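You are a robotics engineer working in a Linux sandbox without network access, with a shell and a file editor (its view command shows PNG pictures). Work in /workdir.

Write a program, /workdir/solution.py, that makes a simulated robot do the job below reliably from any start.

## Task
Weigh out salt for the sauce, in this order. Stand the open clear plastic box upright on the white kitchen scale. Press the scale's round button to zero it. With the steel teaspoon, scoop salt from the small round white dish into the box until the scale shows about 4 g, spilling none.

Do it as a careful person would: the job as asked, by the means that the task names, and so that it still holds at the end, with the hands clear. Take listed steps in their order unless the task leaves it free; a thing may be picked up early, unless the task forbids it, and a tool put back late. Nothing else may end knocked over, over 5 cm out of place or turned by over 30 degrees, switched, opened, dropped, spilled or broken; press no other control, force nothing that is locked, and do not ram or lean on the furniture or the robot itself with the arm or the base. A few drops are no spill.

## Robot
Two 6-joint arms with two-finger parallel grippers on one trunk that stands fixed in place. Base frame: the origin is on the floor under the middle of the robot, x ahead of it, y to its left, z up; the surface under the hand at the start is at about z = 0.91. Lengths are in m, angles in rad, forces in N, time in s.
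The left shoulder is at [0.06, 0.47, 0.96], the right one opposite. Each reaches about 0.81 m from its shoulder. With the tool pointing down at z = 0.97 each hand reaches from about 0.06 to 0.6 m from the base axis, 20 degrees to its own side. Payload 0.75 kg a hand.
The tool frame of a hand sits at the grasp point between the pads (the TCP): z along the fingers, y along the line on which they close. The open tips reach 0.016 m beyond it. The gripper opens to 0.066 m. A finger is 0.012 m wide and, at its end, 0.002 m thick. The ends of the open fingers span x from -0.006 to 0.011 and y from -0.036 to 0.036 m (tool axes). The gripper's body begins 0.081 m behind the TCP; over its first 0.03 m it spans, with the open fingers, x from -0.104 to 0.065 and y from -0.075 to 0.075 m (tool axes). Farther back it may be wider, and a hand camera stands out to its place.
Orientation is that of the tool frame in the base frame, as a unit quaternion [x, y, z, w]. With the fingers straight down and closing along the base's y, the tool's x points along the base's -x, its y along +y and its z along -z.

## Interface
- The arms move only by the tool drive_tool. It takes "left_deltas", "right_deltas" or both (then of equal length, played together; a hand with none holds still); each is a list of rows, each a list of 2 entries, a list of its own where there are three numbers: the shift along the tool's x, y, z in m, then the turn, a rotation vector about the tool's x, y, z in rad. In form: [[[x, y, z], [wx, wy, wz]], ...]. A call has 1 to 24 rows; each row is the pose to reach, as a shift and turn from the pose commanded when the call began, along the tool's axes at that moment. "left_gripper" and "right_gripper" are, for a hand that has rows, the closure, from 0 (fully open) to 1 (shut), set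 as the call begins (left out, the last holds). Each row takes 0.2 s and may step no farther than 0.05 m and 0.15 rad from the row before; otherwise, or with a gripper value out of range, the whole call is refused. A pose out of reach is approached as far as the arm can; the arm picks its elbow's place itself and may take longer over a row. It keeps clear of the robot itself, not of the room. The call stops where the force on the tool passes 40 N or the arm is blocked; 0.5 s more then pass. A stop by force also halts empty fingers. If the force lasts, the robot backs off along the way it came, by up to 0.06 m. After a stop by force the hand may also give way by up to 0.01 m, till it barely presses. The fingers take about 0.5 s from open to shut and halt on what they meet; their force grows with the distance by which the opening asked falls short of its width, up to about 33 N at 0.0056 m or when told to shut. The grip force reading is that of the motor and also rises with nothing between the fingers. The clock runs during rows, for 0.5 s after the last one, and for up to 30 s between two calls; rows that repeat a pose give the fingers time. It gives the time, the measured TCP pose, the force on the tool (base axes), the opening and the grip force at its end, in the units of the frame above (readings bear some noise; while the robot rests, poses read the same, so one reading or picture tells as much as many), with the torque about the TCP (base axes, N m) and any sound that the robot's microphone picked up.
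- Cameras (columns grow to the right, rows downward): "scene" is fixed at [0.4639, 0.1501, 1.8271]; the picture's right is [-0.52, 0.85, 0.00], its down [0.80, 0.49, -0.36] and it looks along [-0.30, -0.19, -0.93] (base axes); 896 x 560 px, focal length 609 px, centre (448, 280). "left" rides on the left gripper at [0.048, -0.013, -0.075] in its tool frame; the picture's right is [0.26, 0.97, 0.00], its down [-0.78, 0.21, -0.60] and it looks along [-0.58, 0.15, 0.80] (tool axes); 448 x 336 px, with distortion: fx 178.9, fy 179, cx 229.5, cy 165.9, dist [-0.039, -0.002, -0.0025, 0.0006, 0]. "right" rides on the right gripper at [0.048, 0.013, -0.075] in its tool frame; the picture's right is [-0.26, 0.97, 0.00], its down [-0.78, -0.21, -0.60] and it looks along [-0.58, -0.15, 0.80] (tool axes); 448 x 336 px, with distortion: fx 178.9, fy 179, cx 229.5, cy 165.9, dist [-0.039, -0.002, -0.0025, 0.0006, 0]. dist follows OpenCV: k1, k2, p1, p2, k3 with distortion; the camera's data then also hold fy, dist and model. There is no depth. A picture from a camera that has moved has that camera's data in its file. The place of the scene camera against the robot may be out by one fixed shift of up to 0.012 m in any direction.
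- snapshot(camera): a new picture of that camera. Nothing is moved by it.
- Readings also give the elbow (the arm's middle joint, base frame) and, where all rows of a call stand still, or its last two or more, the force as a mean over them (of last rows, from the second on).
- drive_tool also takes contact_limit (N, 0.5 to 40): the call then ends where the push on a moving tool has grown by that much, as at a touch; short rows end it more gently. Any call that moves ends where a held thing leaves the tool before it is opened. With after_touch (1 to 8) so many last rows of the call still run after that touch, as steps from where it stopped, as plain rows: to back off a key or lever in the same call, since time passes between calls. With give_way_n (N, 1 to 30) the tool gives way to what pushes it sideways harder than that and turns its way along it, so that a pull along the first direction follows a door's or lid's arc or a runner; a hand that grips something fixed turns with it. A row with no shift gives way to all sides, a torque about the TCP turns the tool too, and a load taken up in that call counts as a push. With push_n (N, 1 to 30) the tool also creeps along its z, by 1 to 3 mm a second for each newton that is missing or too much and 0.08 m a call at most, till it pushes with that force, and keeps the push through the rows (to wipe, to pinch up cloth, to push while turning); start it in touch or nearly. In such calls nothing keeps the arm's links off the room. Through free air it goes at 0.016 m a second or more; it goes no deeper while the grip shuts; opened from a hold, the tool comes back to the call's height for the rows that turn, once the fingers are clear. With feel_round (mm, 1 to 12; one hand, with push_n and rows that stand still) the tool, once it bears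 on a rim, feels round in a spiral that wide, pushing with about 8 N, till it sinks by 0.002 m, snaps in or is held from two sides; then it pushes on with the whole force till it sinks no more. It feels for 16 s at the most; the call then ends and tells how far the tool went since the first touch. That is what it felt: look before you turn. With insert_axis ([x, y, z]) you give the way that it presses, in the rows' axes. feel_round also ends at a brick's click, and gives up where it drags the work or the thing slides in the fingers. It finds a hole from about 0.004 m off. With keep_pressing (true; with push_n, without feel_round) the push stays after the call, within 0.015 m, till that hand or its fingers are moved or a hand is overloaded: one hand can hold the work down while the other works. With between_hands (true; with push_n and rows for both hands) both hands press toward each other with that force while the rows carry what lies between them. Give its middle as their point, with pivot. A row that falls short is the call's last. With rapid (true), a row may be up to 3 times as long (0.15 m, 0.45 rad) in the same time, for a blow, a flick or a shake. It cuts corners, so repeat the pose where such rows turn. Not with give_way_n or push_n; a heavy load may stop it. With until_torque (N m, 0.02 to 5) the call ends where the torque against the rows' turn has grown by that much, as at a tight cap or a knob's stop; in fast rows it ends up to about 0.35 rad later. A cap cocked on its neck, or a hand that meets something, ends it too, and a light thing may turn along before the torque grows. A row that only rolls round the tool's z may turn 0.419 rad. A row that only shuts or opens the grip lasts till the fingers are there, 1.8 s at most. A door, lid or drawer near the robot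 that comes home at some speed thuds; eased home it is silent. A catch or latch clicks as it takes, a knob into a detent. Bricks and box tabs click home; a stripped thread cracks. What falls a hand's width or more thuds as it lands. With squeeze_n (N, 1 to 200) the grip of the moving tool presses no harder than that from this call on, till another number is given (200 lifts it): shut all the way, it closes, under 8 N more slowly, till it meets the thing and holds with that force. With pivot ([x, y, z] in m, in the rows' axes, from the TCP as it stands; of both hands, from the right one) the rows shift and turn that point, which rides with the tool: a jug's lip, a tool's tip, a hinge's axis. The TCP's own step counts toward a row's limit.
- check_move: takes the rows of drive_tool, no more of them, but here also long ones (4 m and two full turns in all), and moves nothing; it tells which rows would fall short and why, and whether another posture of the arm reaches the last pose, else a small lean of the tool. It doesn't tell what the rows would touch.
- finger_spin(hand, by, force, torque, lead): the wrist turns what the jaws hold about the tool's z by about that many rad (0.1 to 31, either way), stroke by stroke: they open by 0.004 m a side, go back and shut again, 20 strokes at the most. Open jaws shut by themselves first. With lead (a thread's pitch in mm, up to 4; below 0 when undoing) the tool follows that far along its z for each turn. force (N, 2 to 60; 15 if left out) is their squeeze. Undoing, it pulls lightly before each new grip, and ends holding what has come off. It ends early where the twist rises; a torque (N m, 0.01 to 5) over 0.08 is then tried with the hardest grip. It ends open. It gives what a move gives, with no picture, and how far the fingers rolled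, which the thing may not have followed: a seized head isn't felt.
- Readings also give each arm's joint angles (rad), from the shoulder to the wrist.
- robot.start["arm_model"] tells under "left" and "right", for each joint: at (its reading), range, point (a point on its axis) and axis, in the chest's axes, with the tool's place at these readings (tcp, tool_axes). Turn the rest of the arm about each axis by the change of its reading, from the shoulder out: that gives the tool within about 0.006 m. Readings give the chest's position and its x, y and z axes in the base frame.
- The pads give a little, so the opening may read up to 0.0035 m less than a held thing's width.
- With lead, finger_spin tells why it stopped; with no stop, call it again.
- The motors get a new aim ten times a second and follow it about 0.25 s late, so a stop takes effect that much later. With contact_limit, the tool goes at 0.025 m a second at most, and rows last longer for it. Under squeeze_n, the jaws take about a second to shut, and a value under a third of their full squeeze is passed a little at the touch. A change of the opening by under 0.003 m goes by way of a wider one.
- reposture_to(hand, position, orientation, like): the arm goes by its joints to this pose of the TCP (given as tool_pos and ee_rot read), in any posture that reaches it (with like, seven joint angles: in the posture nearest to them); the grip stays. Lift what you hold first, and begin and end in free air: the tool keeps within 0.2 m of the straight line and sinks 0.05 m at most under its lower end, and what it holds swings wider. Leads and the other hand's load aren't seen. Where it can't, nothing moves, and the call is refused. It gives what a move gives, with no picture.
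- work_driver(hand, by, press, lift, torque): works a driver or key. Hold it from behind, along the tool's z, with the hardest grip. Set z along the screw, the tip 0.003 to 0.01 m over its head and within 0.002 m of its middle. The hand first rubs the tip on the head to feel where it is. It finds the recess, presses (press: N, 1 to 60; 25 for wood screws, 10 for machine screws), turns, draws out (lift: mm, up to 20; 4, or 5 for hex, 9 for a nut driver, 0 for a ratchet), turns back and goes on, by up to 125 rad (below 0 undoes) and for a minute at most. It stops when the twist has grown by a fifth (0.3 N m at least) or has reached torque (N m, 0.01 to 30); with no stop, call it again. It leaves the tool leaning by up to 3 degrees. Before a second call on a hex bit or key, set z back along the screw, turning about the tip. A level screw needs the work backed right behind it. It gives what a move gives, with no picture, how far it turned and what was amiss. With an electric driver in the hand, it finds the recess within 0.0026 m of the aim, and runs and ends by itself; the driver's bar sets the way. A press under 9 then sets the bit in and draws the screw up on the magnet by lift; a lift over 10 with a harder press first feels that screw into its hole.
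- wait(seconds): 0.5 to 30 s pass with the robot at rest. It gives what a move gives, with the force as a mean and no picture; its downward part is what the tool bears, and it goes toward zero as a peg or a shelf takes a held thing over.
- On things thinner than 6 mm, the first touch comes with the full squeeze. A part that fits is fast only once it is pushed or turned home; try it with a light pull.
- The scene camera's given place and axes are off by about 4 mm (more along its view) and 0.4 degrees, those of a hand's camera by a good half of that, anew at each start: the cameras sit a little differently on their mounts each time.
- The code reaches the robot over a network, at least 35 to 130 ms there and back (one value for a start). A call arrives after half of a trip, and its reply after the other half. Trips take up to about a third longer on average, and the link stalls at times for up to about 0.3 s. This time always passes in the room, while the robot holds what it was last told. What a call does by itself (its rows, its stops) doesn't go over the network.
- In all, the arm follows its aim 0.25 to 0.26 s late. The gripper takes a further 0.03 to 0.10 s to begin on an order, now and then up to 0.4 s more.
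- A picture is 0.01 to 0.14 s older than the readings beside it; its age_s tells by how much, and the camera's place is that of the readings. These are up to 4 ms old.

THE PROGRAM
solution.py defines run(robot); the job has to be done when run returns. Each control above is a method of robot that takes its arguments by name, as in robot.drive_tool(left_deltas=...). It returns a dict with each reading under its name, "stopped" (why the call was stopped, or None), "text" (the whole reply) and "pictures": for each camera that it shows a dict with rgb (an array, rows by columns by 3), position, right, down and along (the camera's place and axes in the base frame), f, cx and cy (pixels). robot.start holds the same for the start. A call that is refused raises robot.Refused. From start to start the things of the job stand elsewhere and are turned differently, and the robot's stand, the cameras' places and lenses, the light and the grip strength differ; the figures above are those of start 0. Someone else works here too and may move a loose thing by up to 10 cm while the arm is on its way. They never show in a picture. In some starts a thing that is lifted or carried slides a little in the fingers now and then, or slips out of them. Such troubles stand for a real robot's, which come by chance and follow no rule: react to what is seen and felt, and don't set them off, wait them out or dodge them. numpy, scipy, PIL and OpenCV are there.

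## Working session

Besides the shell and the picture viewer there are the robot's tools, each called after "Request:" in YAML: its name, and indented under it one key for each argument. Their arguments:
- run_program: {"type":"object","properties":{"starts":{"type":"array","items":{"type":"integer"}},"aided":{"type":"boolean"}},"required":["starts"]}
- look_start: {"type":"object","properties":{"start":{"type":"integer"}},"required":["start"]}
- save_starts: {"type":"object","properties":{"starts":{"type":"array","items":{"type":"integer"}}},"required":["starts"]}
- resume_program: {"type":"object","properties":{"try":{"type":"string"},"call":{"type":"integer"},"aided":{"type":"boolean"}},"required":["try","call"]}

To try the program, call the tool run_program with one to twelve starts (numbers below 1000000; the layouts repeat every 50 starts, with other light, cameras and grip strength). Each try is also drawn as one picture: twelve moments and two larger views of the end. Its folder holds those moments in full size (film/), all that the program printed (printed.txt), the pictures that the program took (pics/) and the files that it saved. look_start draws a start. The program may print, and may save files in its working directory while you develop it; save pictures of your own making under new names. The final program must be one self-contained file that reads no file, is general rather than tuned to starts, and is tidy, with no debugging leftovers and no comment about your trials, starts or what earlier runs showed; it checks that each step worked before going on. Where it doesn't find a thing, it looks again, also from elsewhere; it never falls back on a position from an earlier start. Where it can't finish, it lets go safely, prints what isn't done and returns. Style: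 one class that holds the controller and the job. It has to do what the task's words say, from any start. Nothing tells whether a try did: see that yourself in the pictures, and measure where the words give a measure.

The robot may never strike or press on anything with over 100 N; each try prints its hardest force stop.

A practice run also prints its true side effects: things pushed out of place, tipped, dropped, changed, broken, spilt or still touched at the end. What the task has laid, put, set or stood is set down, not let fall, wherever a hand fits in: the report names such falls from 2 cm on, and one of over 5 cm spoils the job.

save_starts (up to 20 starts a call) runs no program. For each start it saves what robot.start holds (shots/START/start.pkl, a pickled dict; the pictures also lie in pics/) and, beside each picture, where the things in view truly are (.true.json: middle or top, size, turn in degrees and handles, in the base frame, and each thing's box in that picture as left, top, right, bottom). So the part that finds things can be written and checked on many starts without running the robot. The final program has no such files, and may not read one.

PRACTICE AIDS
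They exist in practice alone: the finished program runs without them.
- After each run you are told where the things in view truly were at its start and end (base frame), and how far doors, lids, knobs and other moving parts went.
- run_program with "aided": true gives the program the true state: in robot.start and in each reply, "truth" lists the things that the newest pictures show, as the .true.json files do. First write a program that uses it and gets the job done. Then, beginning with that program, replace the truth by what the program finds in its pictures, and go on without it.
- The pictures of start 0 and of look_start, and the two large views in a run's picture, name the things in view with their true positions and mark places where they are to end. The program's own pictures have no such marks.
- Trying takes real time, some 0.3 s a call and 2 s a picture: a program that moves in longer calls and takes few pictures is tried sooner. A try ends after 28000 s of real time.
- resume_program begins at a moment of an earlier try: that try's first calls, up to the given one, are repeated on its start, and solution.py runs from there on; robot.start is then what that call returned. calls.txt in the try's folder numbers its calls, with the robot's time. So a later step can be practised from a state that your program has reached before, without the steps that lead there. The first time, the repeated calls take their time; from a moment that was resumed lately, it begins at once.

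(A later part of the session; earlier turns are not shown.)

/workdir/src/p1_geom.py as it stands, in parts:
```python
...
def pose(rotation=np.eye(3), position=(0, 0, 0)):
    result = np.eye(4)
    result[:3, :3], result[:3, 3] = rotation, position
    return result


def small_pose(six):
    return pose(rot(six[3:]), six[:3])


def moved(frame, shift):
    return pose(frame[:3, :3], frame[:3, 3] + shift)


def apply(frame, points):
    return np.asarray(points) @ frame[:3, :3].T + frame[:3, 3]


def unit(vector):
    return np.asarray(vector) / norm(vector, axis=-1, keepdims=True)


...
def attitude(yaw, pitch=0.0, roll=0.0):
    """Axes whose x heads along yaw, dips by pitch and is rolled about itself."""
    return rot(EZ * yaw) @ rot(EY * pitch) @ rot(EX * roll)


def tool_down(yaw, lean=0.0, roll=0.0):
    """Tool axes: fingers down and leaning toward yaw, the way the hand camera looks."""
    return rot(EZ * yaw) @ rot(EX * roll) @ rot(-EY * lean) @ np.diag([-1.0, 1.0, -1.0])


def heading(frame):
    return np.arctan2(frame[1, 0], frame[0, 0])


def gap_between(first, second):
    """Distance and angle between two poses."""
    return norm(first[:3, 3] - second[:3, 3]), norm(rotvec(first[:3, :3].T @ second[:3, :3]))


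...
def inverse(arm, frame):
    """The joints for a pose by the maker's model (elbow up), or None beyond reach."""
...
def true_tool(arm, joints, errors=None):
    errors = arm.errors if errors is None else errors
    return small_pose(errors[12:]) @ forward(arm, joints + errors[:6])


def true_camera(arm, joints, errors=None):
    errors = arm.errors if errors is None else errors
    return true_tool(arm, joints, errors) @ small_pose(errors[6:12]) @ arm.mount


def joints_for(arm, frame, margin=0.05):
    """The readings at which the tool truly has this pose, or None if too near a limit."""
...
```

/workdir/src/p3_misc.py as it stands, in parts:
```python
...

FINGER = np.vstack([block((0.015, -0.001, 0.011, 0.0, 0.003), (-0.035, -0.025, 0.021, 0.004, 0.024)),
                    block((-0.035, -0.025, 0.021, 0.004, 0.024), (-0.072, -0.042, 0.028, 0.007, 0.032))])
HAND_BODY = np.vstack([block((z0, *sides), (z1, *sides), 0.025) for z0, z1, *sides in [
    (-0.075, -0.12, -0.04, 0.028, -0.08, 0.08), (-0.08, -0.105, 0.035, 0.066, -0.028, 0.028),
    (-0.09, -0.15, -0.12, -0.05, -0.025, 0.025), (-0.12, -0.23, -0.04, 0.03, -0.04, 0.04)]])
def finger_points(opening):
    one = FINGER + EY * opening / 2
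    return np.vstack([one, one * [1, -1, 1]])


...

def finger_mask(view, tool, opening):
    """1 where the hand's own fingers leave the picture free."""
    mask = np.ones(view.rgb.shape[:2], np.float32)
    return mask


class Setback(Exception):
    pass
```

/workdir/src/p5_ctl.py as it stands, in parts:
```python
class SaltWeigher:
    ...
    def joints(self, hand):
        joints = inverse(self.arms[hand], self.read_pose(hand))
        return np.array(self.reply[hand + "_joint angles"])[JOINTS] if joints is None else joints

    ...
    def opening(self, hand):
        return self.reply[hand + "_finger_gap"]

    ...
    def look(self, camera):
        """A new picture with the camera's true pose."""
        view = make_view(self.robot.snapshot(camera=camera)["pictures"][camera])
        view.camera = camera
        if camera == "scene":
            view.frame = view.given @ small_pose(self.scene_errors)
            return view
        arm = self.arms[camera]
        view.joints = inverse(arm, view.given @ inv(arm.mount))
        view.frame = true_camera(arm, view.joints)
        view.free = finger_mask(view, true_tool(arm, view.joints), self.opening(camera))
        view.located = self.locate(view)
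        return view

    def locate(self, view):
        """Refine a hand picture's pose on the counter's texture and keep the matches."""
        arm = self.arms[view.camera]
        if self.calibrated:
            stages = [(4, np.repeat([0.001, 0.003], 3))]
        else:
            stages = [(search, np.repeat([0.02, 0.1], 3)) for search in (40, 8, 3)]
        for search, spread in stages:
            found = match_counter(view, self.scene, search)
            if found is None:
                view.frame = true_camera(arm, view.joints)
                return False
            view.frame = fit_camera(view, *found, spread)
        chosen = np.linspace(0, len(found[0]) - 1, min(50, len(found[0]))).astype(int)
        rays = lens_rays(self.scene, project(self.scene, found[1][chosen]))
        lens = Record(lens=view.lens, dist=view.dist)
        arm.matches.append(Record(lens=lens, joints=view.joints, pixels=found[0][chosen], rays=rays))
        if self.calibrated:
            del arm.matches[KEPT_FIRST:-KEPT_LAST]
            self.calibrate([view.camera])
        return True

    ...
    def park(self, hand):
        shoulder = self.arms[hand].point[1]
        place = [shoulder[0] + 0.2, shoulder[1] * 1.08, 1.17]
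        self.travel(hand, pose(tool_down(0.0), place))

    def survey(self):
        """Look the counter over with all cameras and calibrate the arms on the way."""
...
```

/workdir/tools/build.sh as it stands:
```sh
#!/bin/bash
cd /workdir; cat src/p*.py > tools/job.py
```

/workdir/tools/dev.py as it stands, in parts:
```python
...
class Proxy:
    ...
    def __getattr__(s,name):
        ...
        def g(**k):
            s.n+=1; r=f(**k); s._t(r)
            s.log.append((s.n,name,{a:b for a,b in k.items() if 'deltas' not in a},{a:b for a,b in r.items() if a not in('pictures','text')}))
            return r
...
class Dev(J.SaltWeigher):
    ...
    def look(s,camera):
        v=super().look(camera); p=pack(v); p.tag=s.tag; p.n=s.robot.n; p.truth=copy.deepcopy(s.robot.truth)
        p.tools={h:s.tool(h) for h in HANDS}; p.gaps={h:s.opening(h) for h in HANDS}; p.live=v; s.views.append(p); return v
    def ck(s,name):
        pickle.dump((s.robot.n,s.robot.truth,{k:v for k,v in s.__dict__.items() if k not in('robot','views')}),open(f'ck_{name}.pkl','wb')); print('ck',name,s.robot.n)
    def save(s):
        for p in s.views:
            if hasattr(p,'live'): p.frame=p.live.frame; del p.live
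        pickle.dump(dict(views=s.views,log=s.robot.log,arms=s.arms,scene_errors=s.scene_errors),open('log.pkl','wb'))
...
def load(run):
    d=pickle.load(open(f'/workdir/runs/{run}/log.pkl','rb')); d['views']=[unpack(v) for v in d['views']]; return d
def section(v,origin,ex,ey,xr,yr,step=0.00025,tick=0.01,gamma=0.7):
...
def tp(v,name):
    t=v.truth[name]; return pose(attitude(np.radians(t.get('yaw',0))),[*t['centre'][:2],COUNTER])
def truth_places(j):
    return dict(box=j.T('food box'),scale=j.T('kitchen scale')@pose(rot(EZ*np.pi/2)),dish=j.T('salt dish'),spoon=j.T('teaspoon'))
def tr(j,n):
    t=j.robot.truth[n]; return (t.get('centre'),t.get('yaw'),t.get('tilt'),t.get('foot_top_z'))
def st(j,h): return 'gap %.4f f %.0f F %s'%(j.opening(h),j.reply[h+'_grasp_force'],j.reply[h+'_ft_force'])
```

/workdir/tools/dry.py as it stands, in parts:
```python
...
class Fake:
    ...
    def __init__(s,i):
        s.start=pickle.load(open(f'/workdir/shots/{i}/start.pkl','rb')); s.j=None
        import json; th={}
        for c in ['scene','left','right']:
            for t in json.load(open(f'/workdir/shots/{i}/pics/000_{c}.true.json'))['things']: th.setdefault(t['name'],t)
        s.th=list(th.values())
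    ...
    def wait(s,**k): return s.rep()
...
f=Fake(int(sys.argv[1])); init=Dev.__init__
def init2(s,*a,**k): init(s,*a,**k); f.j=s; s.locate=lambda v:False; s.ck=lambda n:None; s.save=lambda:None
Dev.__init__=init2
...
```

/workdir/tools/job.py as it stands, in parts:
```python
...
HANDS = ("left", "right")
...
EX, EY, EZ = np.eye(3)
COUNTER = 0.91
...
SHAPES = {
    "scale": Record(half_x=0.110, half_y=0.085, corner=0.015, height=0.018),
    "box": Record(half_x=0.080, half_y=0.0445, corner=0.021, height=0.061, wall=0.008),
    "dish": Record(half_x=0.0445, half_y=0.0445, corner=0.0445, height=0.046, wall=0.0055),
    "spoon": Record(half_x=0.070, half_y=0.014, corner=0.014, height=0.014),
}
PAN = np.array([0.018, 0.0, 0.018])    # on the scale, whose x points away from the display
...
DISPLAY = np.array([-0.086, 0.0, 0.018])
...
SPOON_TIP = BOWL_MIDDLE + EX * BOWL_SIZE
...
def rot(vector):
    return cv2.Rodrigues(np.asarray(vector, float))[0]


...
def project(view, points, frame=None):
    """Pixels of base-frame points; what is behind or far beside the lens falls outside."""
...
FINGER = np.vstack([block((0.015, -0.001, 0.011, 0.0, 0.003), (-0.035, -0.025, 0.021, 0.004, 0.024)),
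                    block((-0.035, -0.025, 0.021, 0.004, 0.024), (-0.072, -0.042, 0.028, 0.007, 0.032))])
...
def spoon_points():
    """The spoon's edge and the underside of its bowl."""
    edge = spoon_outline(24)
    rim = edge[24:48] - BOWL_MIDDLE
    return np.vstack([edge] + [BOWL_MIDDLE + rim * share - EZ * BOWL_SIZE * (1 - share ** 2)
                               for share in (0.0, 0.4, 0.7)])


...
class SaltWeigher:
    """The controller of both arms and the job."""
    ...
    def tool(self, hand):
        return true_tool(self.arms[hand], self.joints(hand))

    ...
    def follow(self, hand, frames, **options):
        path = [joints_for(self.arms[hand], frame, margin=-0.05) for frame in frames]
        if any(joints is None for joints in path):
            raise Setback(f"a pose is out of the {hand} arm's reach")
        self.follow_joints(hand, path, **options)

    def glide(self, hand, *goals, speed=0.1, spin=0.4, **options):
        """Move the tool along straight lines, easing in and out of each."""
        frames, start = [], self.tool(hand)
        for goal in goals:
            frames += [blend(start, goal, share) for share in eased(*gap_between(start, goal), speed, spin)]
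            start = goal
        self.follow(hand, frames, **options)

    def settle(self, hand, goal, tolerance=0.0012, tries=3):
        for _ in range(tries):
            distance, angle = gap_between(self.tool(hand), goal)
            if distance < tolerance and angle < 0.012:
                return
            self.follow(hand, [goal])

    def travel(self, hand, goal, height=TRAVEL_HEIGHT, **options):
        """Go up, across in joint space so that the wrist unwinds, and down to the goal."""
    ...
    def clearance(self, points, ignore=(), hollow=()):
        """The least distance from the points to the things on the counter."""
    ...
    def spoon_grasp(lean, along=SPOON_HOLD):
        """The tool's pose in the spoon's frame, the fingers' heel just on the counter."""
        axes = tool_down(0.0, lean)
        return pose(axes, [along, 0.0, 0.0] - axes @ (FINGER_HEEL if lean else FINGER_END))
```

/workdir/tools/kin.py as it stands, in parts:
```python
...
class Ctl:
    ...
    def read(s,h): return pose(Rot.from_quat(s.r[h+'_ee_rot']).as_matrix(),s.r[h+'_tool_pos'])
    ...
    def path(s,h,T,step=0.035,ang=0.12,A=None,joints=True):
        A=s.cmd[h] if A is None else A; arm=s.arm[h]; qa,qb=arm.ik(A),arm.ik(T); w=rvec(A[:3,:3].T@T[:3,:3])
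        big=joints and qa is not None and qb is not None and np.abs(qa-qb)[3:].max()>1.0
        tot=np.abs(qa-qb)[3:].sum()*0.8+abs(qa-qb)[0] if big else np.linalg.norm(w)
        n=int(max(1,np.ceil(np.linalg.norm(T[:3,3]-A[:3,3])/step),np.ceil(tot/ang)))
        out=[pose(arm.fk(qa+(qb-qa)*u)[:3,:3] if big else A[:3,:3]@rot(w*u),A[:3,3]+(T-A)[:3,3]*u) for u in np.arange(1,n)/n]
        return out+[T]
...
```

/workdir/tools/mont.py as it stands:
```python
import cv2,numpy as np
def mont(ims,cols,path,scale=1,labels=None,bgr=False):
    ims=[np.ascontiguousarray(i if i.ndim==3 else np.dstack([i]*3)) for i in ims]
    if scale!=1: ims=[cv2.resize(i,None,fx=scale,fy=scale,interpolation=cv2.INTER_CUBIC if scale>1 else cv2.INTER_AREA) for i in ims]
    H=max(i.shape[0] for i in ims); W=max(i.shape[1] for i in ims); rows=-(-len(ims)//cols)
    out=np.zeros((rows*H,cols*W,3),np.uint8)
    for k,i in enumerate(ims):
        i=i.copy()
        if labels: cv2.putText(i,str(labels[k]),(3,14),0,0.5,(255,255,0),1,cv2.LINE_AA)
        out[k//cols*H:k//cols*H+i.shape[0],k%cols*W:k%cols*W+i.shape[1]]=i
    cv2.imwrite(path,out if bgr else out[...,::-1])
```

View /workdir/tmp/a.png

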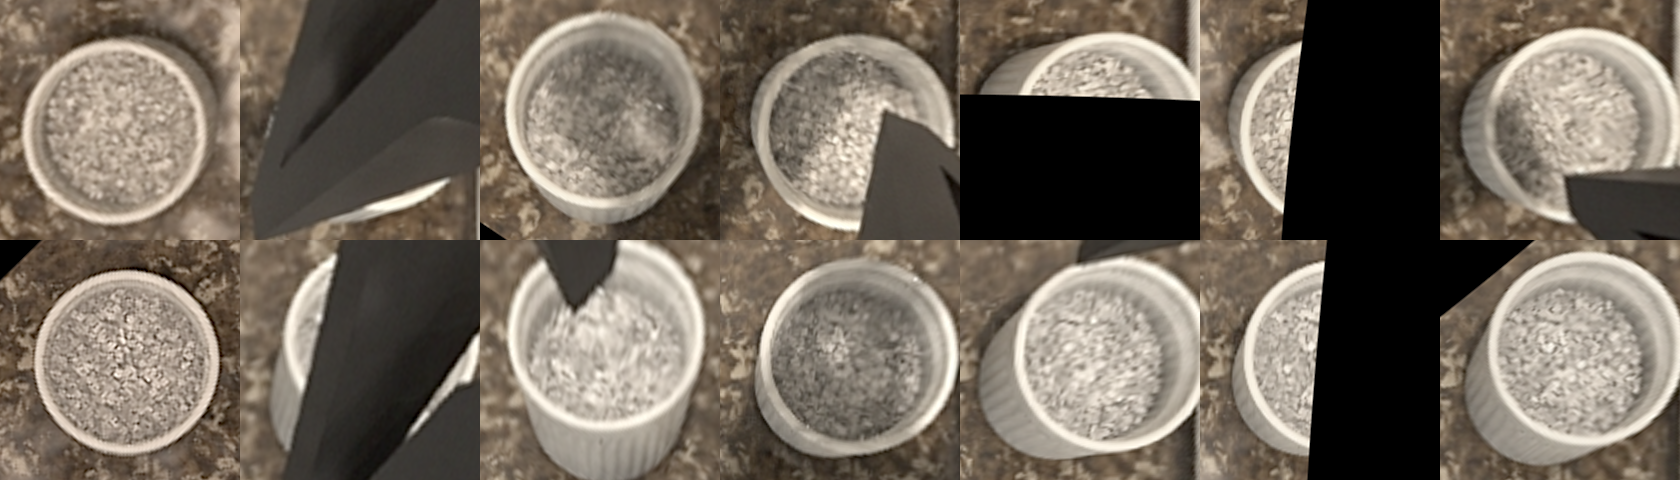

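```bash
cd /workdir && cat > solution.py <<'E'
import sys,time; sys.path.insert(0,'/workdir/tools')
from dev import *
np.set_printoptions(precision=1,suppress=True,linewidth=170)
def run(robot):
    j=Dev(robot,'/workdir/runs/007_start34/ck_spoon.pkl'); h='left'
    try:
        G=j.spoon_grasp(np.radians(45)); D=j.places['dish']; sh=j.arms[h].point[1]; S=j.places['scale']
        psi=np.arctan2(*(D[:3,3]-sh)[[1,0]])
        def at(x,z,p,r=0,y=0,F=None):
            F=pose(rot(EZ*psi),D[:3,3]) if F is None else F
            R=attitude(0,np.radians(p),np.radians(r)); return F@pose(R,np.array([x,y,z])-R@SPOON_TIP)@G
        W=S@pose(tool_down(1.2,0.1),[-0.095,-0.045,0.115]); j.travel('right',W,height=1.08)
        B=j.places['box']; F=pose(rot(EZ*-1.15),B[:3,3]); L=0.028
        for d in (0.013,0.016,0.012):
            j.glide(h,moved(j.tool(h),EZ*max(0,1.0-j.tool(h)[2,3])),at(-0.008,0.075,50)); j.settle(h,at(-0.008,0.075,50))
            keys=[(-0.009,L+.003,52),(0.003,L-.72*d,49),(0.014,L-d,42),(0.024,L-d,33),(0.029,L-.66*d,25),(0.030,L+.003,14),(0.027,0.056,0)]
            print([ '%.3f'%j.clearance(apply(at(*k)@inv(G),spoon_points()),hollow=['dish'],ignore=['spoon']) for k in keys])
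            j.glide(h,at(*keys[0]),speed=0.04); j.settle(h,at(*keys[0])); t=time.time()
            fr=[]
            for a,b in zip(keys,keys[1:]): fr+=[at(*k) for k in np.linspace(a,b,4)[1:]]
            j.follow(h,fr,free=False); print(d,'%.0fs'%(time.time()-t),st(j,h),tr(j,'salt dish')[0])
            j.tag='scooped %.3f'%d; j.look('scene')
            j.glide(h,at(0.015,0.056,-6),speed=0.03,spin=0.2); j.glide(h,at(0.015,0.056,-6,12),at(0.015,0.056,-6,-12),at(0.015,0.056,8,0),at(0.015,0.056,-2,0),spin=0.5)
            j.tag='shaken'; j.look('scene')
            j.glide(h,at(0.015,0.10,-2),speed=0.04)
            j.glide(h,at(0.01,0.085,-2,F=F),speed=0.06); j.tag='overbox'; j.look('right')
            for z,p,r in [(0.06,15,0),(0.045,30,0),(0.04,32,20),(0.04,32,30),(0.04,32,40),(0.04,32,50),(0.04,32,60),(0.04,32,75)]:
                j.glide(h,at(0,z,p,-r,F=F),speed=0.03,spin=0.25); j.robot.wait(seconds=1); j.tag=str((p,r)); j.look('right')
            j.robot.wait(seconds=3); j.look('right')
            j.glide(h,at(0,0.09,20,0,F=F),at(0,0.10,30))
            j.glide('right',S@pose(tool_down(1.2,-0.2),[0.025,0.03,0.11])); j.tag='count'; j.look('right'); j.glide('right',W)
            j.ck('d%d'%(d*1000))
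    finally: j.save()
E
python3 tools/dry.py 34
```

```text
['0.005', '0.012', '0.011', '0.008', '0.004', '0.003', '0.009']
0.013 0s gap 0.0065 f 33 F [-2.6, 6.5, -2.2] [0.398, 0.122, 0.933]Traceback (most recent call last):
  File "/workdir/tools/dry.py", line 35, in <module>
    runpy.run_path('/workdir/solution.py')['run'](f)
    ~~~~~~~~~~~~~~~~~~~~~~~~~~~~~~~~~~~~~~~~~~~~~^^^
  File "/workdir/solution.py", line 23, in run
    j.glide(h,at(0.015,0.056,-6),speed=0.03,spin=0.2); j.glide(h,at(0.015,0.056,-6,12),at(0.015,0.056,-6,-12),at(0.015,0.056,8,0),at(0.015,0.056,-2,0),spin=0.5)
    ~~~~~~~^^^^^^^^^^^^^^^^^^^^^^^^^^^^^^^^^^^^^^^^^^
  File "/workdir/tools/job.py", line 450, in glide
    self.follow(hand, frames, **options)
    ~~~~~~~~~~~^^^^^^^^^^^^^^^^^^^^^^^^^
  File "/workdir/tools/job.py", line 441, in follow
    raise Setback(f"a pose is out of the {hand} arm's reach")
job.Setback: a pose is out of the left arm's reach
```

```bash
cd /workdir && cat > tmp/z.py <<'E'
import sys; sys.path.insert(0,'/workdir/tools')
from dev import *
d=load('007_start34'); a=d['arms']['left']; print(np.degrees(a.range).round(),np.degrees(a.errors[:6]).round(1)); a.errors=a.errors*0
sh=a.point[1]; print(sh)
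for z in (0.925,0.96,1.0,1.04):
  print('z',z)
  for r in np.arange(.2,.72,.05):
    out=[]
    for dy in (0,.4,.8):
        ok=[l for l in range(-60,91,1) if joints_for(a,pose(tool_down(-0.8+dy,np.radians(l)),[*(sh[:2]+r*np.array([np.cos(-.8),np.sin(-.8)])),z]),margin=0.0) is not None]
        out.append((ok[0],ok[-1]) if ok else None)
    print('  r %.2f'%r,out)
import pickle
Ls=pickle.load(open('tmp/layouts.pkl','rb'))
Ls=Ls if isinstance(Ls,dict) else dict(enumerate(Ls))
print(np.sort([norm((p['dish'][:3,3]-sh)[:2]) for p in Ls.values()]).round(2))
print(np.sort([norm((apply(p['scale'],PAN)-sh)[:2]) for p in Ls.values()]).round(2))
print(np.sort([norm((p['spoon'][:3,3]-sh)[:2]) for p in Ls.values()]).round(2))
E
python3 tmp/z.py
```

```text
[[-175.  175.]
 [-104.   70.]
 [   2.  178.]
 [-175.  175.]
 [-105.  126.]
 [-175.  175.]] [ 0.  -0.2  0.4  0.8 -0.4  2.5]
[0.0602 0.4699 0.9598]
z 0.925
  r 0.20 [(-60, 58), (-60, 90), (-60, 85)]
  r 0.25 [(-60, 45), (-60, 90), (-60, 90)]
  r 0.30 [(-60, 41), (-60, 83), (-60, 90)]
  r 0.35 [(-58, 39), (-60, 88), (-60, 90)]
  r 0.40 [(-48, 40), (-52, 90), (-60, 90)]
  r 0.45 [(-38, 41), (-41, 90), (-55, 90)]
  r 0.50 [(-25, 43), (-28, 90), (-37, 90)]
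  r 0.55 [(-9, 46), (-10, 90), (-13, 90)]
  r 0.60 [(6, 49), (6, 90), (8, 90)]
  r 0.65 [(19, 53), (21, 90), (29, 90)]
  r 0.70 [(34, 58), (37, 90), (54, 90)]
z 0.96
  r 0.20 [(-60, 69), (-60, 89), (-60, 90)]
  r 0.25 [(-60, 53), (-60, 90), (-60, 90)]
  r 0.30 [(-60, 47), (-60, 90), (-60, 90)]
  r 0.35 [(-53, 45), (-57, 90), (-60, 90)]
  r 0.40 [(-44, 45), (-47, 90), (-60, 90)]
  r 0.45 [(-34, 45), (-37, 90), (-49, 90)]
  r 0.50 [(-22, 47), (-24, 90), (-32, 90)]
  r 0.55 [(-6, 49), (-6, 90), (-8, 90)]
  r 0.60 [(9, 52), (9, 90), (12, 90)]
  r 0.65 [(22, 56), (24, 90), (33, 90)]
  r 0.70 [(36, 60), (40, 90), (58, 90)]
z 1.0
  r 0.20 [(-60, 78), (-60, 90), (-60, 90)]
  r 0.25 [(-60, 62), (-60, 90), (-60, 90)]
  r 0.30 [(-53, 55), (-57, 90), (-60, 90)]
  r 0.35 [(-46, 52), (-49, 90), (-60, 90)]
  r 0.40 [(-38, 50), (-41, 90), (-54, 90)]
  r 0.45 [(-28, 51), (-31, 90), (-42, 90)]
  r 0.50 [(-17, 52), (-18, 90), (-25, 90)]
  r 0.55 [(-1, 53), (-1, 90), (-2, 90)]
  r 0.60 [(13, 56), (14, 90), (18, 90)]
  r 0.65 [(26, 59), (28, 90), (38, 90)]
  r 0.70 [(40, 64), (44, 90), (63, 90)]
z 1.04
  r 0.20 [(-55, 84), (-58, 90), (-60, 90)]
  r 0.25 [(-50, 69), (-54, 90), (-60, 90)]
  r 0.30 [(-45, 62), (-48, 90), (-60, 90)]
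  r 0.35 [(-38, 58), (-42, 90), (-54, 90)]
  r 0.40 [(-31, 56), (-34, 90), (-45, 90)]
  r 0.45 [(-22, 56), (-24, 90), (-33, 90)]
  r 0.50 [(-11, 56), (-12, 90), (-16, 90)]
  r 0.55 [(4, 58), (5, 90), (6, 90)]
  r 0.60 [(18, 60), (19, 90), (25, 90)]
  r 0.65 [(31, 63), (33, 90), (45, 90)]
  r 0.70 [(44, 67), (49, 90), (69, 90)]
[0.36 0.38 0.39 0.39 0.39 0.39 0.41 0.41 0.42 0.42 0.43 0.44 0.45 0.46
 0.48 0.48 0.48 0.48 0.49 0.5  0.51 0.51 0.51 0.53 0.53 0.53 0.55 0.56
 0.57 0.58 0.58 0.58 0.61 0.61 0.64]
[0.57 0.57 0.57 0.57 0.61 0.61 0.61 0.61 0.61 0.61 0.61 0.61 0.61 0.61
 0.61 0.61 0.61 0.61 0.61 0.61 0.61 0.61 0.61 0.61 0.65 0.66 0.66 0.66
 0.66 0.68 0.68 0.68 0.68 0.68 0.68]
[0.32 0.32 0.32 0.33 0.33 0.34 0.34 0.34 0.35 0.36 0.36 0.37 0.37 0.38
 0.38 0.38 0.39 0.4  0.4  0.41 0.42 0.43 0.43 0.44 0.45 0.45 0.45 0.47
 0.48 0.51 0.52 0.52 0.54 0.58 0.6 ]
```

```bash
cd /workdir && python3 - <<'E'
s=open('solution.py').read()
s=s.replace("[[1,0]])\n","[[1,0]])-0.45\n").replace("EZ*-1.15","EZ*-1.35").replace("0.075,50","0.075,40")
s=s.replace("keys=[(-0.009,L+.003,52),(0.003,L-.72*d,49),(0.014,L-d,42),(0.024,L-d,33),(0.029,L-.66*d,25),(0.030,L+.003,14),(0.027,0.056,0)]",
"keys=[(-0.002,L+.004,40),(0.007,L-.7*d,40),(0.016,L-d,38),(0.025,L-d,32),(0.029,L-.66*d,25),(0.030,L+.003,14),(0.027,0.056,0)]")
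s=s.replace("at(-0.008,","at(-0.002,").replace("(0.013,0.016,0.012)","(0.014,0.017,0.012)")
open('solution.py','w').write(s)
E
python3 tools/dry.py 34
```

```text
['0.006', '0.009', '0.008', '0.006', '0.004', '0.003', '0.009']
0.014 0s gap 0.0065 f 33 F [-2.6, 6.5, -2.2] [0.398, 0.122, 0.933]Traceback (most recent call last):
  File "/workdir/tools/dry.py", line 35, in <module>
    runpy.run_path('/workdir/solution.py')['run'](f)
    ~~~~~~~~~~~~~~~~~~~~~~~~~~~~~~~~~~~~~~~~~~~~~^^^
  File "/workdir/solution.py", line 31, in run
    j.glide('right',S@pose(tool_down(1.2,-0.2),[0.025,0.03,0.11])); j.tag='count'; j.look('right'); j.glide('right',W)
    ~~~~~~~^^^^^^^^^^^^^^^^^^^^^^^^^^^^^^^^^^^^^^^^^^^^^^^^^^^^^^^
  File "/workdir/tools/job.py", line 450, in glide
    self.follow(hand, frames, **options)
    ~~~~~~~~~~~^^^^^^^^^^^^^^^^^^^^^^^^^
  File "/workdir/tools/job.py", line 441, in follow
    raise Setback(f"a pose is out of the {hand} arm's reach")
job.Setback: a pose is out of the right arm's reach
```

```bash
cd /workdir && sed -i 's/tool_down(1.2,-0.2),\[0.025,0.03,0.11\]/tool_down(1.2,0.15),[0.015,-0.01,0.105]/' solution.py && python3 tools/dry.py 34
```

```text
['0.006', '0.009', '0.008', '0.006', '0.004', '0.003', '0.009']
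0.014 0s gap 0.0065 f 33 F [-2.6, 6.5, -2.2] [0.398, 0.122, 0.933]
['0.006', '0.007', '0.007', '0.004', '0.002', '0.003', '0.009']
0.017 0s gap 0.0065 f 33 F [-2.6, 6.5, -2.2] [0.398, 0.122, 0.933]
['0.006', '0.009', '0.010', '0.008', '0.004', '0.003', '0.009']
0.012 0s gap 0.0065 f 33 F [-2.6, 6.5, -2.2] [0.398, 0.122, 0.933]
```

Request:
resume_program:
  try: "007_start34"
  call: 94
  aided: true

```text
start 34: the program ran to its end; ended at 410 s after 137 calls; force stops 0; side effects: teaspoon is still touched; picture: runs/010_start34/film.png
truly, at the start (base frame, m): food box middle [0.313, -0.238, 0.94], turned -177.0 degrees; kitchen scale pan top [0.418, -0.03, 0.928], turned -90.0 degrees; kitchen scale tare button middle [0.314, -0.085, 0.929], slid to -0.0 (shut 0.0, open 0.002); teaspoon middle [0.322, 0.277, 0.917], turned 13.0 degrees; salt dish middle [0.398, 0.122, 0.933], turned 11.0 degrees; kitchen scale middle [0.4, -0.03, 0.919], turned -90.0 degrees; top sink unit drawer middle [0.475, -0.08, 0.788], slid to 0.0 (shut 0.0, open 0.475); dish brush middle [0.648, -0.13, 0.93], turned -85.0 degrees
truly, at the end (base frame, m): food box middle [0.423, -0.035, 0.958], turned -91.0 degrees; kitchen scale pan top [0.418, -0.03, 0.928], turned -90.0 degrees; kitchen scale tare button middle [0.314, -0.085, 0.929], slid to -0.0 (shut 0.0, open 0.002); teaspoon middle [0.378, 0.19, 1.045], turned -72.0 degrees; salt dish middle [0.398, 0.122, 0.933], turned 12.0 degrees; kitchen scale middle [0.4, -0.03, 0.919], turned -90.0 degrees; dish brush middle [0.648, -0.13, 0.93], turned -85.0 degrees; lid middle [0.7, 0.15, 0.919], turned -90.0 degrees; sponge middle [0.748, 0.03, 0.926]; washing-up liquid middle [0.758, -0.11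, 1.022], turned -90.0 degrees
truly, parts that move: kitchen scale tare button slides from 0 (shut) to 2 (open) mm: -0 at the start, -0 to -0 on the way, -0 at the end; top sink unit drawer slides from 0 (shut) to 475 (open) mm: 0 at the start, 0 to 0 on the way, 0 at the end
['0.006', '0.009', '0.008', '0.006', '0.004', '0.003', '0.009']
0.014 48s gap 0.0065 f 33 F [2.4, -3.0, 1.5] [0.398, 0.122, 0.933]
ck d14 141
['0.006', '0.007', '0.007', '0.004', '0.002', '0.003', '0.009']
0.017 42s gap 0.0064 f 33 F [3.7, -2.9, 0.3] [0.398, 0.122, 0.933]
ck d17 184
['0.006', '0.009', '0.010', '0.008', '0.004', '0.003', '0.009']
0.012 36s gap 0.0059 f 33 F [3.0, -1.3, 2.1] [0.398, 0.122, 0.933]
ck d12 231
```

```bash
cd /workdir && cat > tmp/z.py <<'E'
import sys; sys.path.insert(0,'/workdir/tools')
from dev import *
from mont import *
d=load(sys.argv[1]); V=d['views']
ims=[];lab=[]
S=tp(V[-1],'kitchen scale')@pose(rot(EZ*np.pi/2)); D=tp(V[-1],'salt dish')
for v in V:
    if v.camera=='scene': ims.append(section(v,D[:3,3]+[0,0,.05],-EY,EX,(-.06,.06),(-.06,.06),step=.0005,tick=0))
    elif v.tag=='count': ims.append(section(v,apply(S,PAN),-EY,EX,(-.06,.06),(-.06,.06),step=.0005,tick=0))
    else:
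        a=section(v,apply(S,PAN)+[0,0,.025],-EY,EX,(-.06,.06),(-.035,.045),step=.0005,tick=0); b=section(v,apply(S,DISPLAY),-EY,EX,(-.06,.06),(-.02,.02),step=.0005,tick=0)
        ims.append(np.vstack([a,b])[:240,:240])
    lab.append(v.tag)
mont(ims,7,'/workdir/tmp/a.png',1,labels=lab)
E
python3 tmp/z.py 010_start34
```

```text
(no output)
```

View /workdir/tmp/a.png

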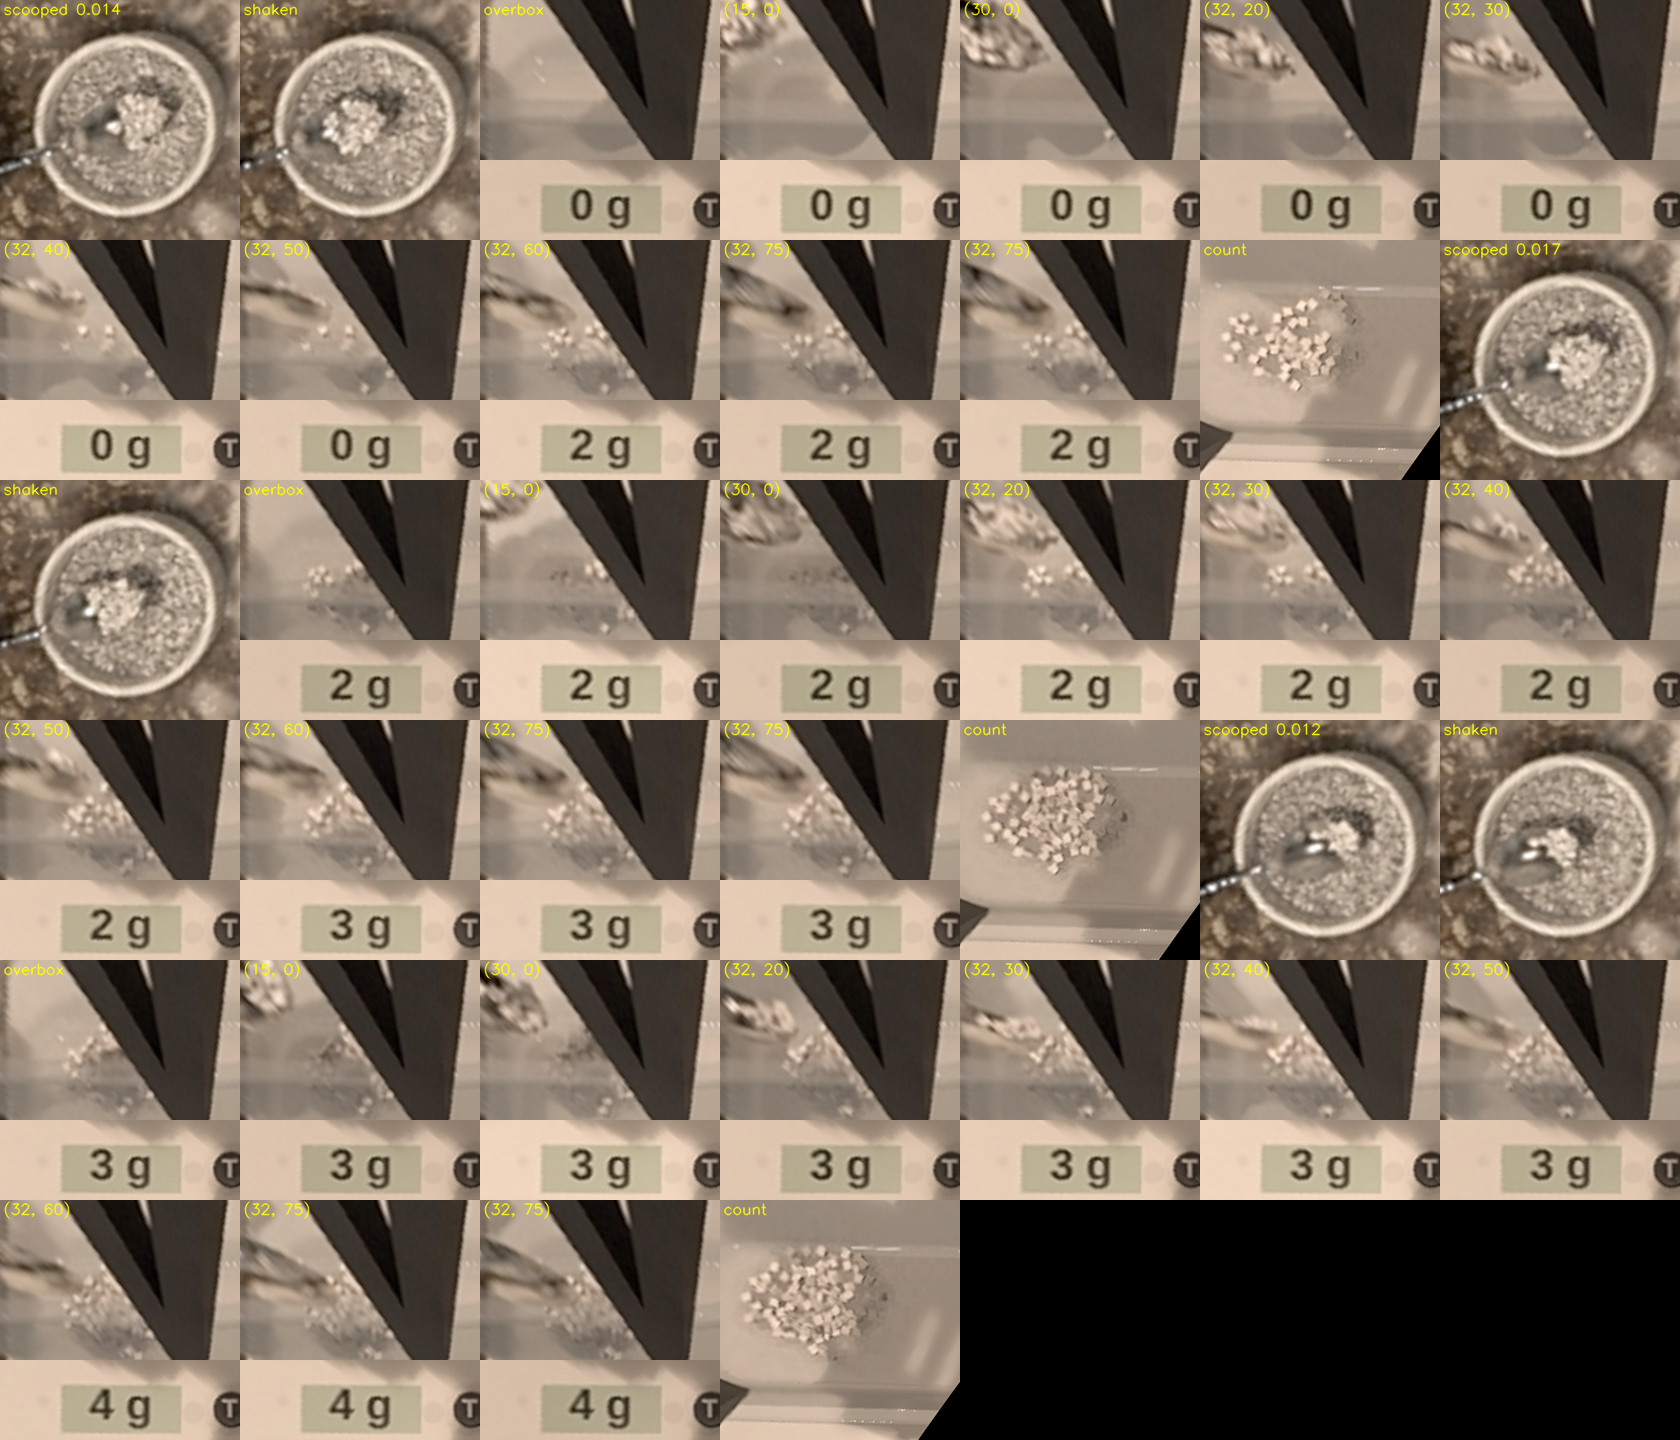

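```bash
cd /workdir && cat > tmp/z.py <<'E'
import sys; sys.path.insert(0,'/workdir/tools')
from dev import *
np.set_printoptions(precision=1,suppress=True,linewidth=170)
d=load(sys.argv[1]); V=d['views']
last=None
for n,name,k,r in d['log']:
    if 'left_finger_gap' in r and r['left_finger_gap']!=last:
        if last is None or abs(last-r['left_finger_gap'])>0.00015: print(n,name,r['t'],r['left_finger_gap']); last=r['left_finger_gap']
G=SaltWeigher.spoon_grasp(np.radians(45))
for v in V:
    t=v.truth['teaspoon']; Sp=v.tools['left']@inv(G)
    if v.tag in('overbox','shaken','count','(30, 0)') or 'scoop' in v.tag:
        print(v.n,v.tag,apply(inv(Sp),t['centre'])*1000,t.get('yaw'),t.get('tilt'),'%.0f %.0f'%(np.degrees(heading(Sp)),np.degrees(np.arccos(Sp[2,2]))),v.gaps['left'])
E
python3 tmp/z.py 010_start34
```

```text
95 drive_tool 182.7 0.0065
193 drive_tool 349.1 0.0059
104 scooped 0.014 [-3.2  3.   7.6] -72.0 1 -72 0 0.0065
107 shaken [-3.1  3.4  7.8] -72.0 3 -72 2 0.0065
110 overbox [-5.2  3.9  5.3] -77.0 2 -77 2 0.0064
116 (30, 0) [-4.6  3.7  4.8] -77.0 33 -77 30 0.0064
140 count [-4.8  2.8  4.8] -71.0 32 -72 29 0.0064
147 scooped 0.017 [-5.8  3.2  6.7] -72.0 2 -72 1 0.0064
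150 shaken [-4.9  2.6  6. ] -72.0 2 -72 2 0.0064
153 overbox [-5.5  3.1  5.9] -77.0 2 -78 2 0.0064
159 (30, 0) [-4.9  3.1  5.8] -77.0 31 -78 30 0.0064
183 count [-4.7  2.3  6.4] -72.0 31 -72 30 0.0064
194 scooped 0.012 [-9.1  2.4  3.6] -72.0 5 -72 1 0.0059
197 shaken [-9.5  2.7  3.5] -72.0 3 -72 3 0.0059
200 overbox [-9.9  3.8  3.3] -77.0 4 -77 2 0.0059
206 (30, 0) [-9.3  3.   3.4] -77.0 35 -77 30 0.0059
230 count [-8.9  2.6  3.2] -72.0 35 -72 29 0.0059
```

```bash
cd /workdir && cat > tmp/z.py <<'E'
import sys; sys.path.insert(0,'/workdir/tools')
from dev import *
from mont import *
ims=[]
for run in ['007_start34','006_start9']:
    d=load(run); V=d['views']; done=set()
    for v in V:
        if v.camera=='scene': continue
        g=v.gaps[v.camera]; key=(v.camera,round(g,2))
        if key in done: continue
        done.add(key); a=d['arms'][v.camera]; T=true_tool(a,v.joints)
        im=(255*(v.rgb/255)**0.55).astype(np.uint8).copy()
        one=FINGER+EY*g/2
        for P in (one,one*[1,-1,1]):
            px=project(v,apply(T,P),true_camera(a,v.joints)); px=px[px[:,0]>-900]
            cv2.polylines(im,[cv2.convexHull(px.astype(np.int32))],True,(0,255,0),1)
        cv2.putText(im,str(key),(5,20),0,.5,(255,255,0)); ims.append(im); print(v.lens.round(1).tolist(),a.mount[:3,3].round(4)) if len(done)==1 else 0
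mont(ims,4,'/workdir/tmp/a.png',1)
import pickle
for i in range(0,35,5):
    s=pickle.load(open(f'shots/{i}/start.pkl','rb')); p=s['pictures']['left']; q=s['pictures']['scene']; print(i,p['f'],p['cx'],p['cy'],p['dist'],p['rgb'].shape,q['f'],q['rgb'].shape)
E
python3 tmp/z.py
```

```text
[[178.9, 0.0, 229.0], [0.0, 179.0, 165.4], [0.0, 0.0, 1.0]] [ 0.0483 -0.0122 -0.0751]
[[178.9, 0.0, 229.0], [0.0, 179.0, 165.4], [0.0, 0.0, 1.0]] [ 0.0489 -0.0121 -0.0746]
0 178.9 229.5 165.9 [-0.039  -0.002  -0.0025  0.0006  0.    ] (336, 448, 3) 608.6 (560, 896, 3)
5 178.9 229.5 165.9 [-0.039  -0.002  -0.0025  0.0006  0.    ] (336, 448, 3) 740.4 (560, 896, 3)
10 178.9 229.5 165.9 [-0.039  -0.002  -0.0025  0.0006  0.    ] (336, 448, 3) 769.3 (560, 896, 3)
15 178.9 229.5 165.9 [-0.039  -0.002  -0.0025  0.0006  0.    ] (336, 448, 3) 767.9 (560, 896, 3)
20 178.9 229.5 165.9 [-0.039  -0.002  -0.0025  0.0006  0.    ] (336, 448, 3) 672.9 (560, 896, 3)
25 178.9 229.5 165.9 [-0.039  -0.002  -0.0025  0.0006  0.    ] (336, 448, 3) 769.3 (560, 896, 3)
30 178.9 229.5 165.9 [-0.039  -0.002  -0.0025  0.0006  0.    ] (336, 448, 3) 769.3 (560, 896, 3)
```

View /workdir/tmp/a.png

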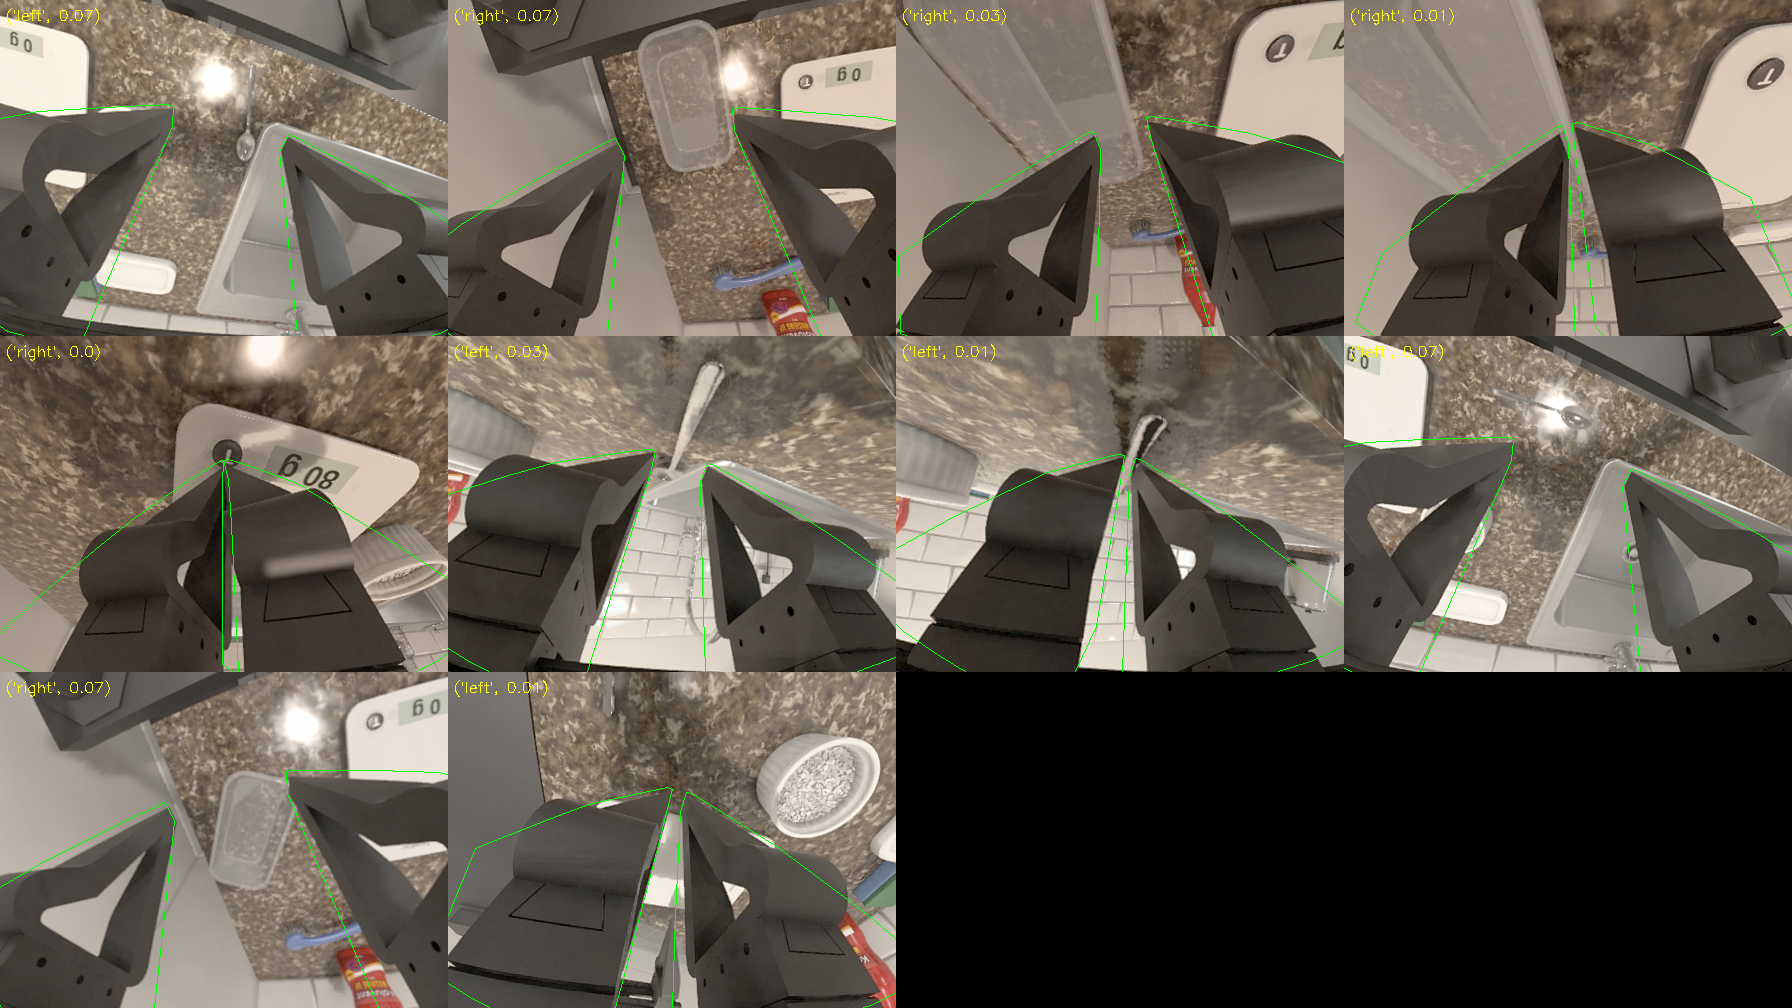

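```bash
cd /workdir && python3 - <<'E'
s=open('src/p3_misc.py').read()
a=s.index('def finger_mask'); b=s.index('class Setback')
s=s[:a]+'''def arm_spheres(arm, joints, opening):
    """Middles and radii of spheres that cover the arm."""
    frame, knots = np.eye(4), []
    for axis, point, angle in zip(arm.axis, arm.point, joints + arm.errors[:6] - arm.at):
        knots.append(apply(frame, point))
        turn = rot(axis * angle)
        frame = frame @ pose(turn, point - turn @ point)
    tool = frame @ arm.home
    links = [np.linspace(knots[1], knots[2], 12), np.linspace(knots[2], knots[4], 12)]
    parts = [(np.vstack(links), 0.055), (apply(tool, HAND_BODY), 0.018),
             (apply(tool, finger_points(opening)), 0.007)]
    return np.vstack([np.c_[middles, np.full(len(middles), radius)] for middles, radius in parts])


def hide_spheres(view, spheres):
    depths = (spheres[:, :3] - view.frame[:3, 3]) @ view.frame[:3, 2]
    for pixel, radius, depth in zip(project(view, spheres[:, :3]), spheres[:, 3], depths):
        if pixel[0] > -500:
            cv2.circle(view.free, pixel.astype(int), int(radius * view.lens[0, 0] / depth) + 1, 0, -1)


def hide_own_fingers(view, tool, opening):
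    for finger in np.split(finger_points(opening), 2):
        pixels = project(view, apply(tool, finger))
        hull = cv2.convexHull(pixels[pixels[:, 0] > -500].astype(np.int32))
        cv2.fillConvexPoly(view.free, hull, 0)
        cv2.polylines(view.free, [hull], True, 0, 7)
    view.free[int(0.9 * len(view.free)):] = 0


'''+s[b:]
s=s.replace("(-0.035, -0.025, 0.021, 0.004, 0.024)","(-0.035, -0.025, 0.024, 0.004, 0.027)")
open('src/p3_misc.py','w').write(s)
s=open('src/p5_ctl.py').read()
a=s.index('        if camera == "scene":\n            view.frame'); b=s.index('    def locate')
s=s[:a]+'''        if camera == "scene":
            view.frame = view.given @ small_pose(self.scene_errors)
        else:
            arm = self.arms[camera]
            view.joints = inverse(arm, view.given @ inv(arm.mount))
            view.frame = true_camera(arm, view.joints)
            hide_own_fingers(view, true_tool(arm, view.joints), self.opening(camera))
        for hand in HANDS:
            if hand != camera:
                hide_spheres(view, arm_spheres(self.arms[hand], self.joints(hand), self.opening(hand)))
        if camera != "scene":
            self.locate(view)
        return view

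    def viewpoints(self, hand, target, distance):
        """Tool poses from which the hand's camera has the target in free sight, steepest first."""
        arm, found = self.arms[hand], []
        outward = np.arctan2(*(target - arm.point[1])[[1, 0]])
        sight = unit([-0.3, -5 * arm.mount[1, 3], 1.0])
        for turn in np.arange(-2.5, 2.6, 0.5):
            for lean in (-0.2, 0.0, 0.2, 0.4, 0.6):
                axes = tool_down(outward + turn, lean)
                frame = pose(axes, target - axes @ (sight * distance + arm.mount[:3, 3]))
                if frame[2, 3] > COUNTER + 0.11 and joints_for(arm, frame, margin=0.15) is not None:
                    found.append((lean + 0.1 * abs(turn), frame))
        return [frame for _, frame in sorted(found, key=lambda pair: pair[0])]

'''+s[b:]
open('src/p5_ctl.py','w').write(s)
E
tools/build.sh
cat > solution.py <<'E'
import sys,time; sys.path.insert(0,'/workdir/tools')
from dev import *
def run(robot):
    j=Dev(robot)
    try:
        j.tag='survey'; j.survey(); j.places=truth_places(j); j.ck('survey')
        for h,names in (('right',['box','scale']),('left',['dish','spoon'])):
            for name in names:
                j.tag=name
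                F=j.viewpoints(h,truth_places(j)[name][:3,3]+EZ*SHAPES[name].height,0.2)
                A=F[0]; B=max(F[:12],key=lambda f:gap_between(f,A)[1])
                for f in (A,B):
                    j.travel(h,f,height=1.05); j.look(h)
            j.look('scene')
            j.park(h)
    finally: j.save()
E
sed -i 's/s.ck=lambda n:None;/s.ck=lambda n:None; s.robot.truth.update({t["name"]:t for t in f.th}); s.survey=lambda:[s.park(h) for h in HANDS];/' tools/dry.py
for i in 0 3 8 12 20; do python3 tools/dry.py $i 2>&1 | tail -1; done
```

```text
(no output)
```

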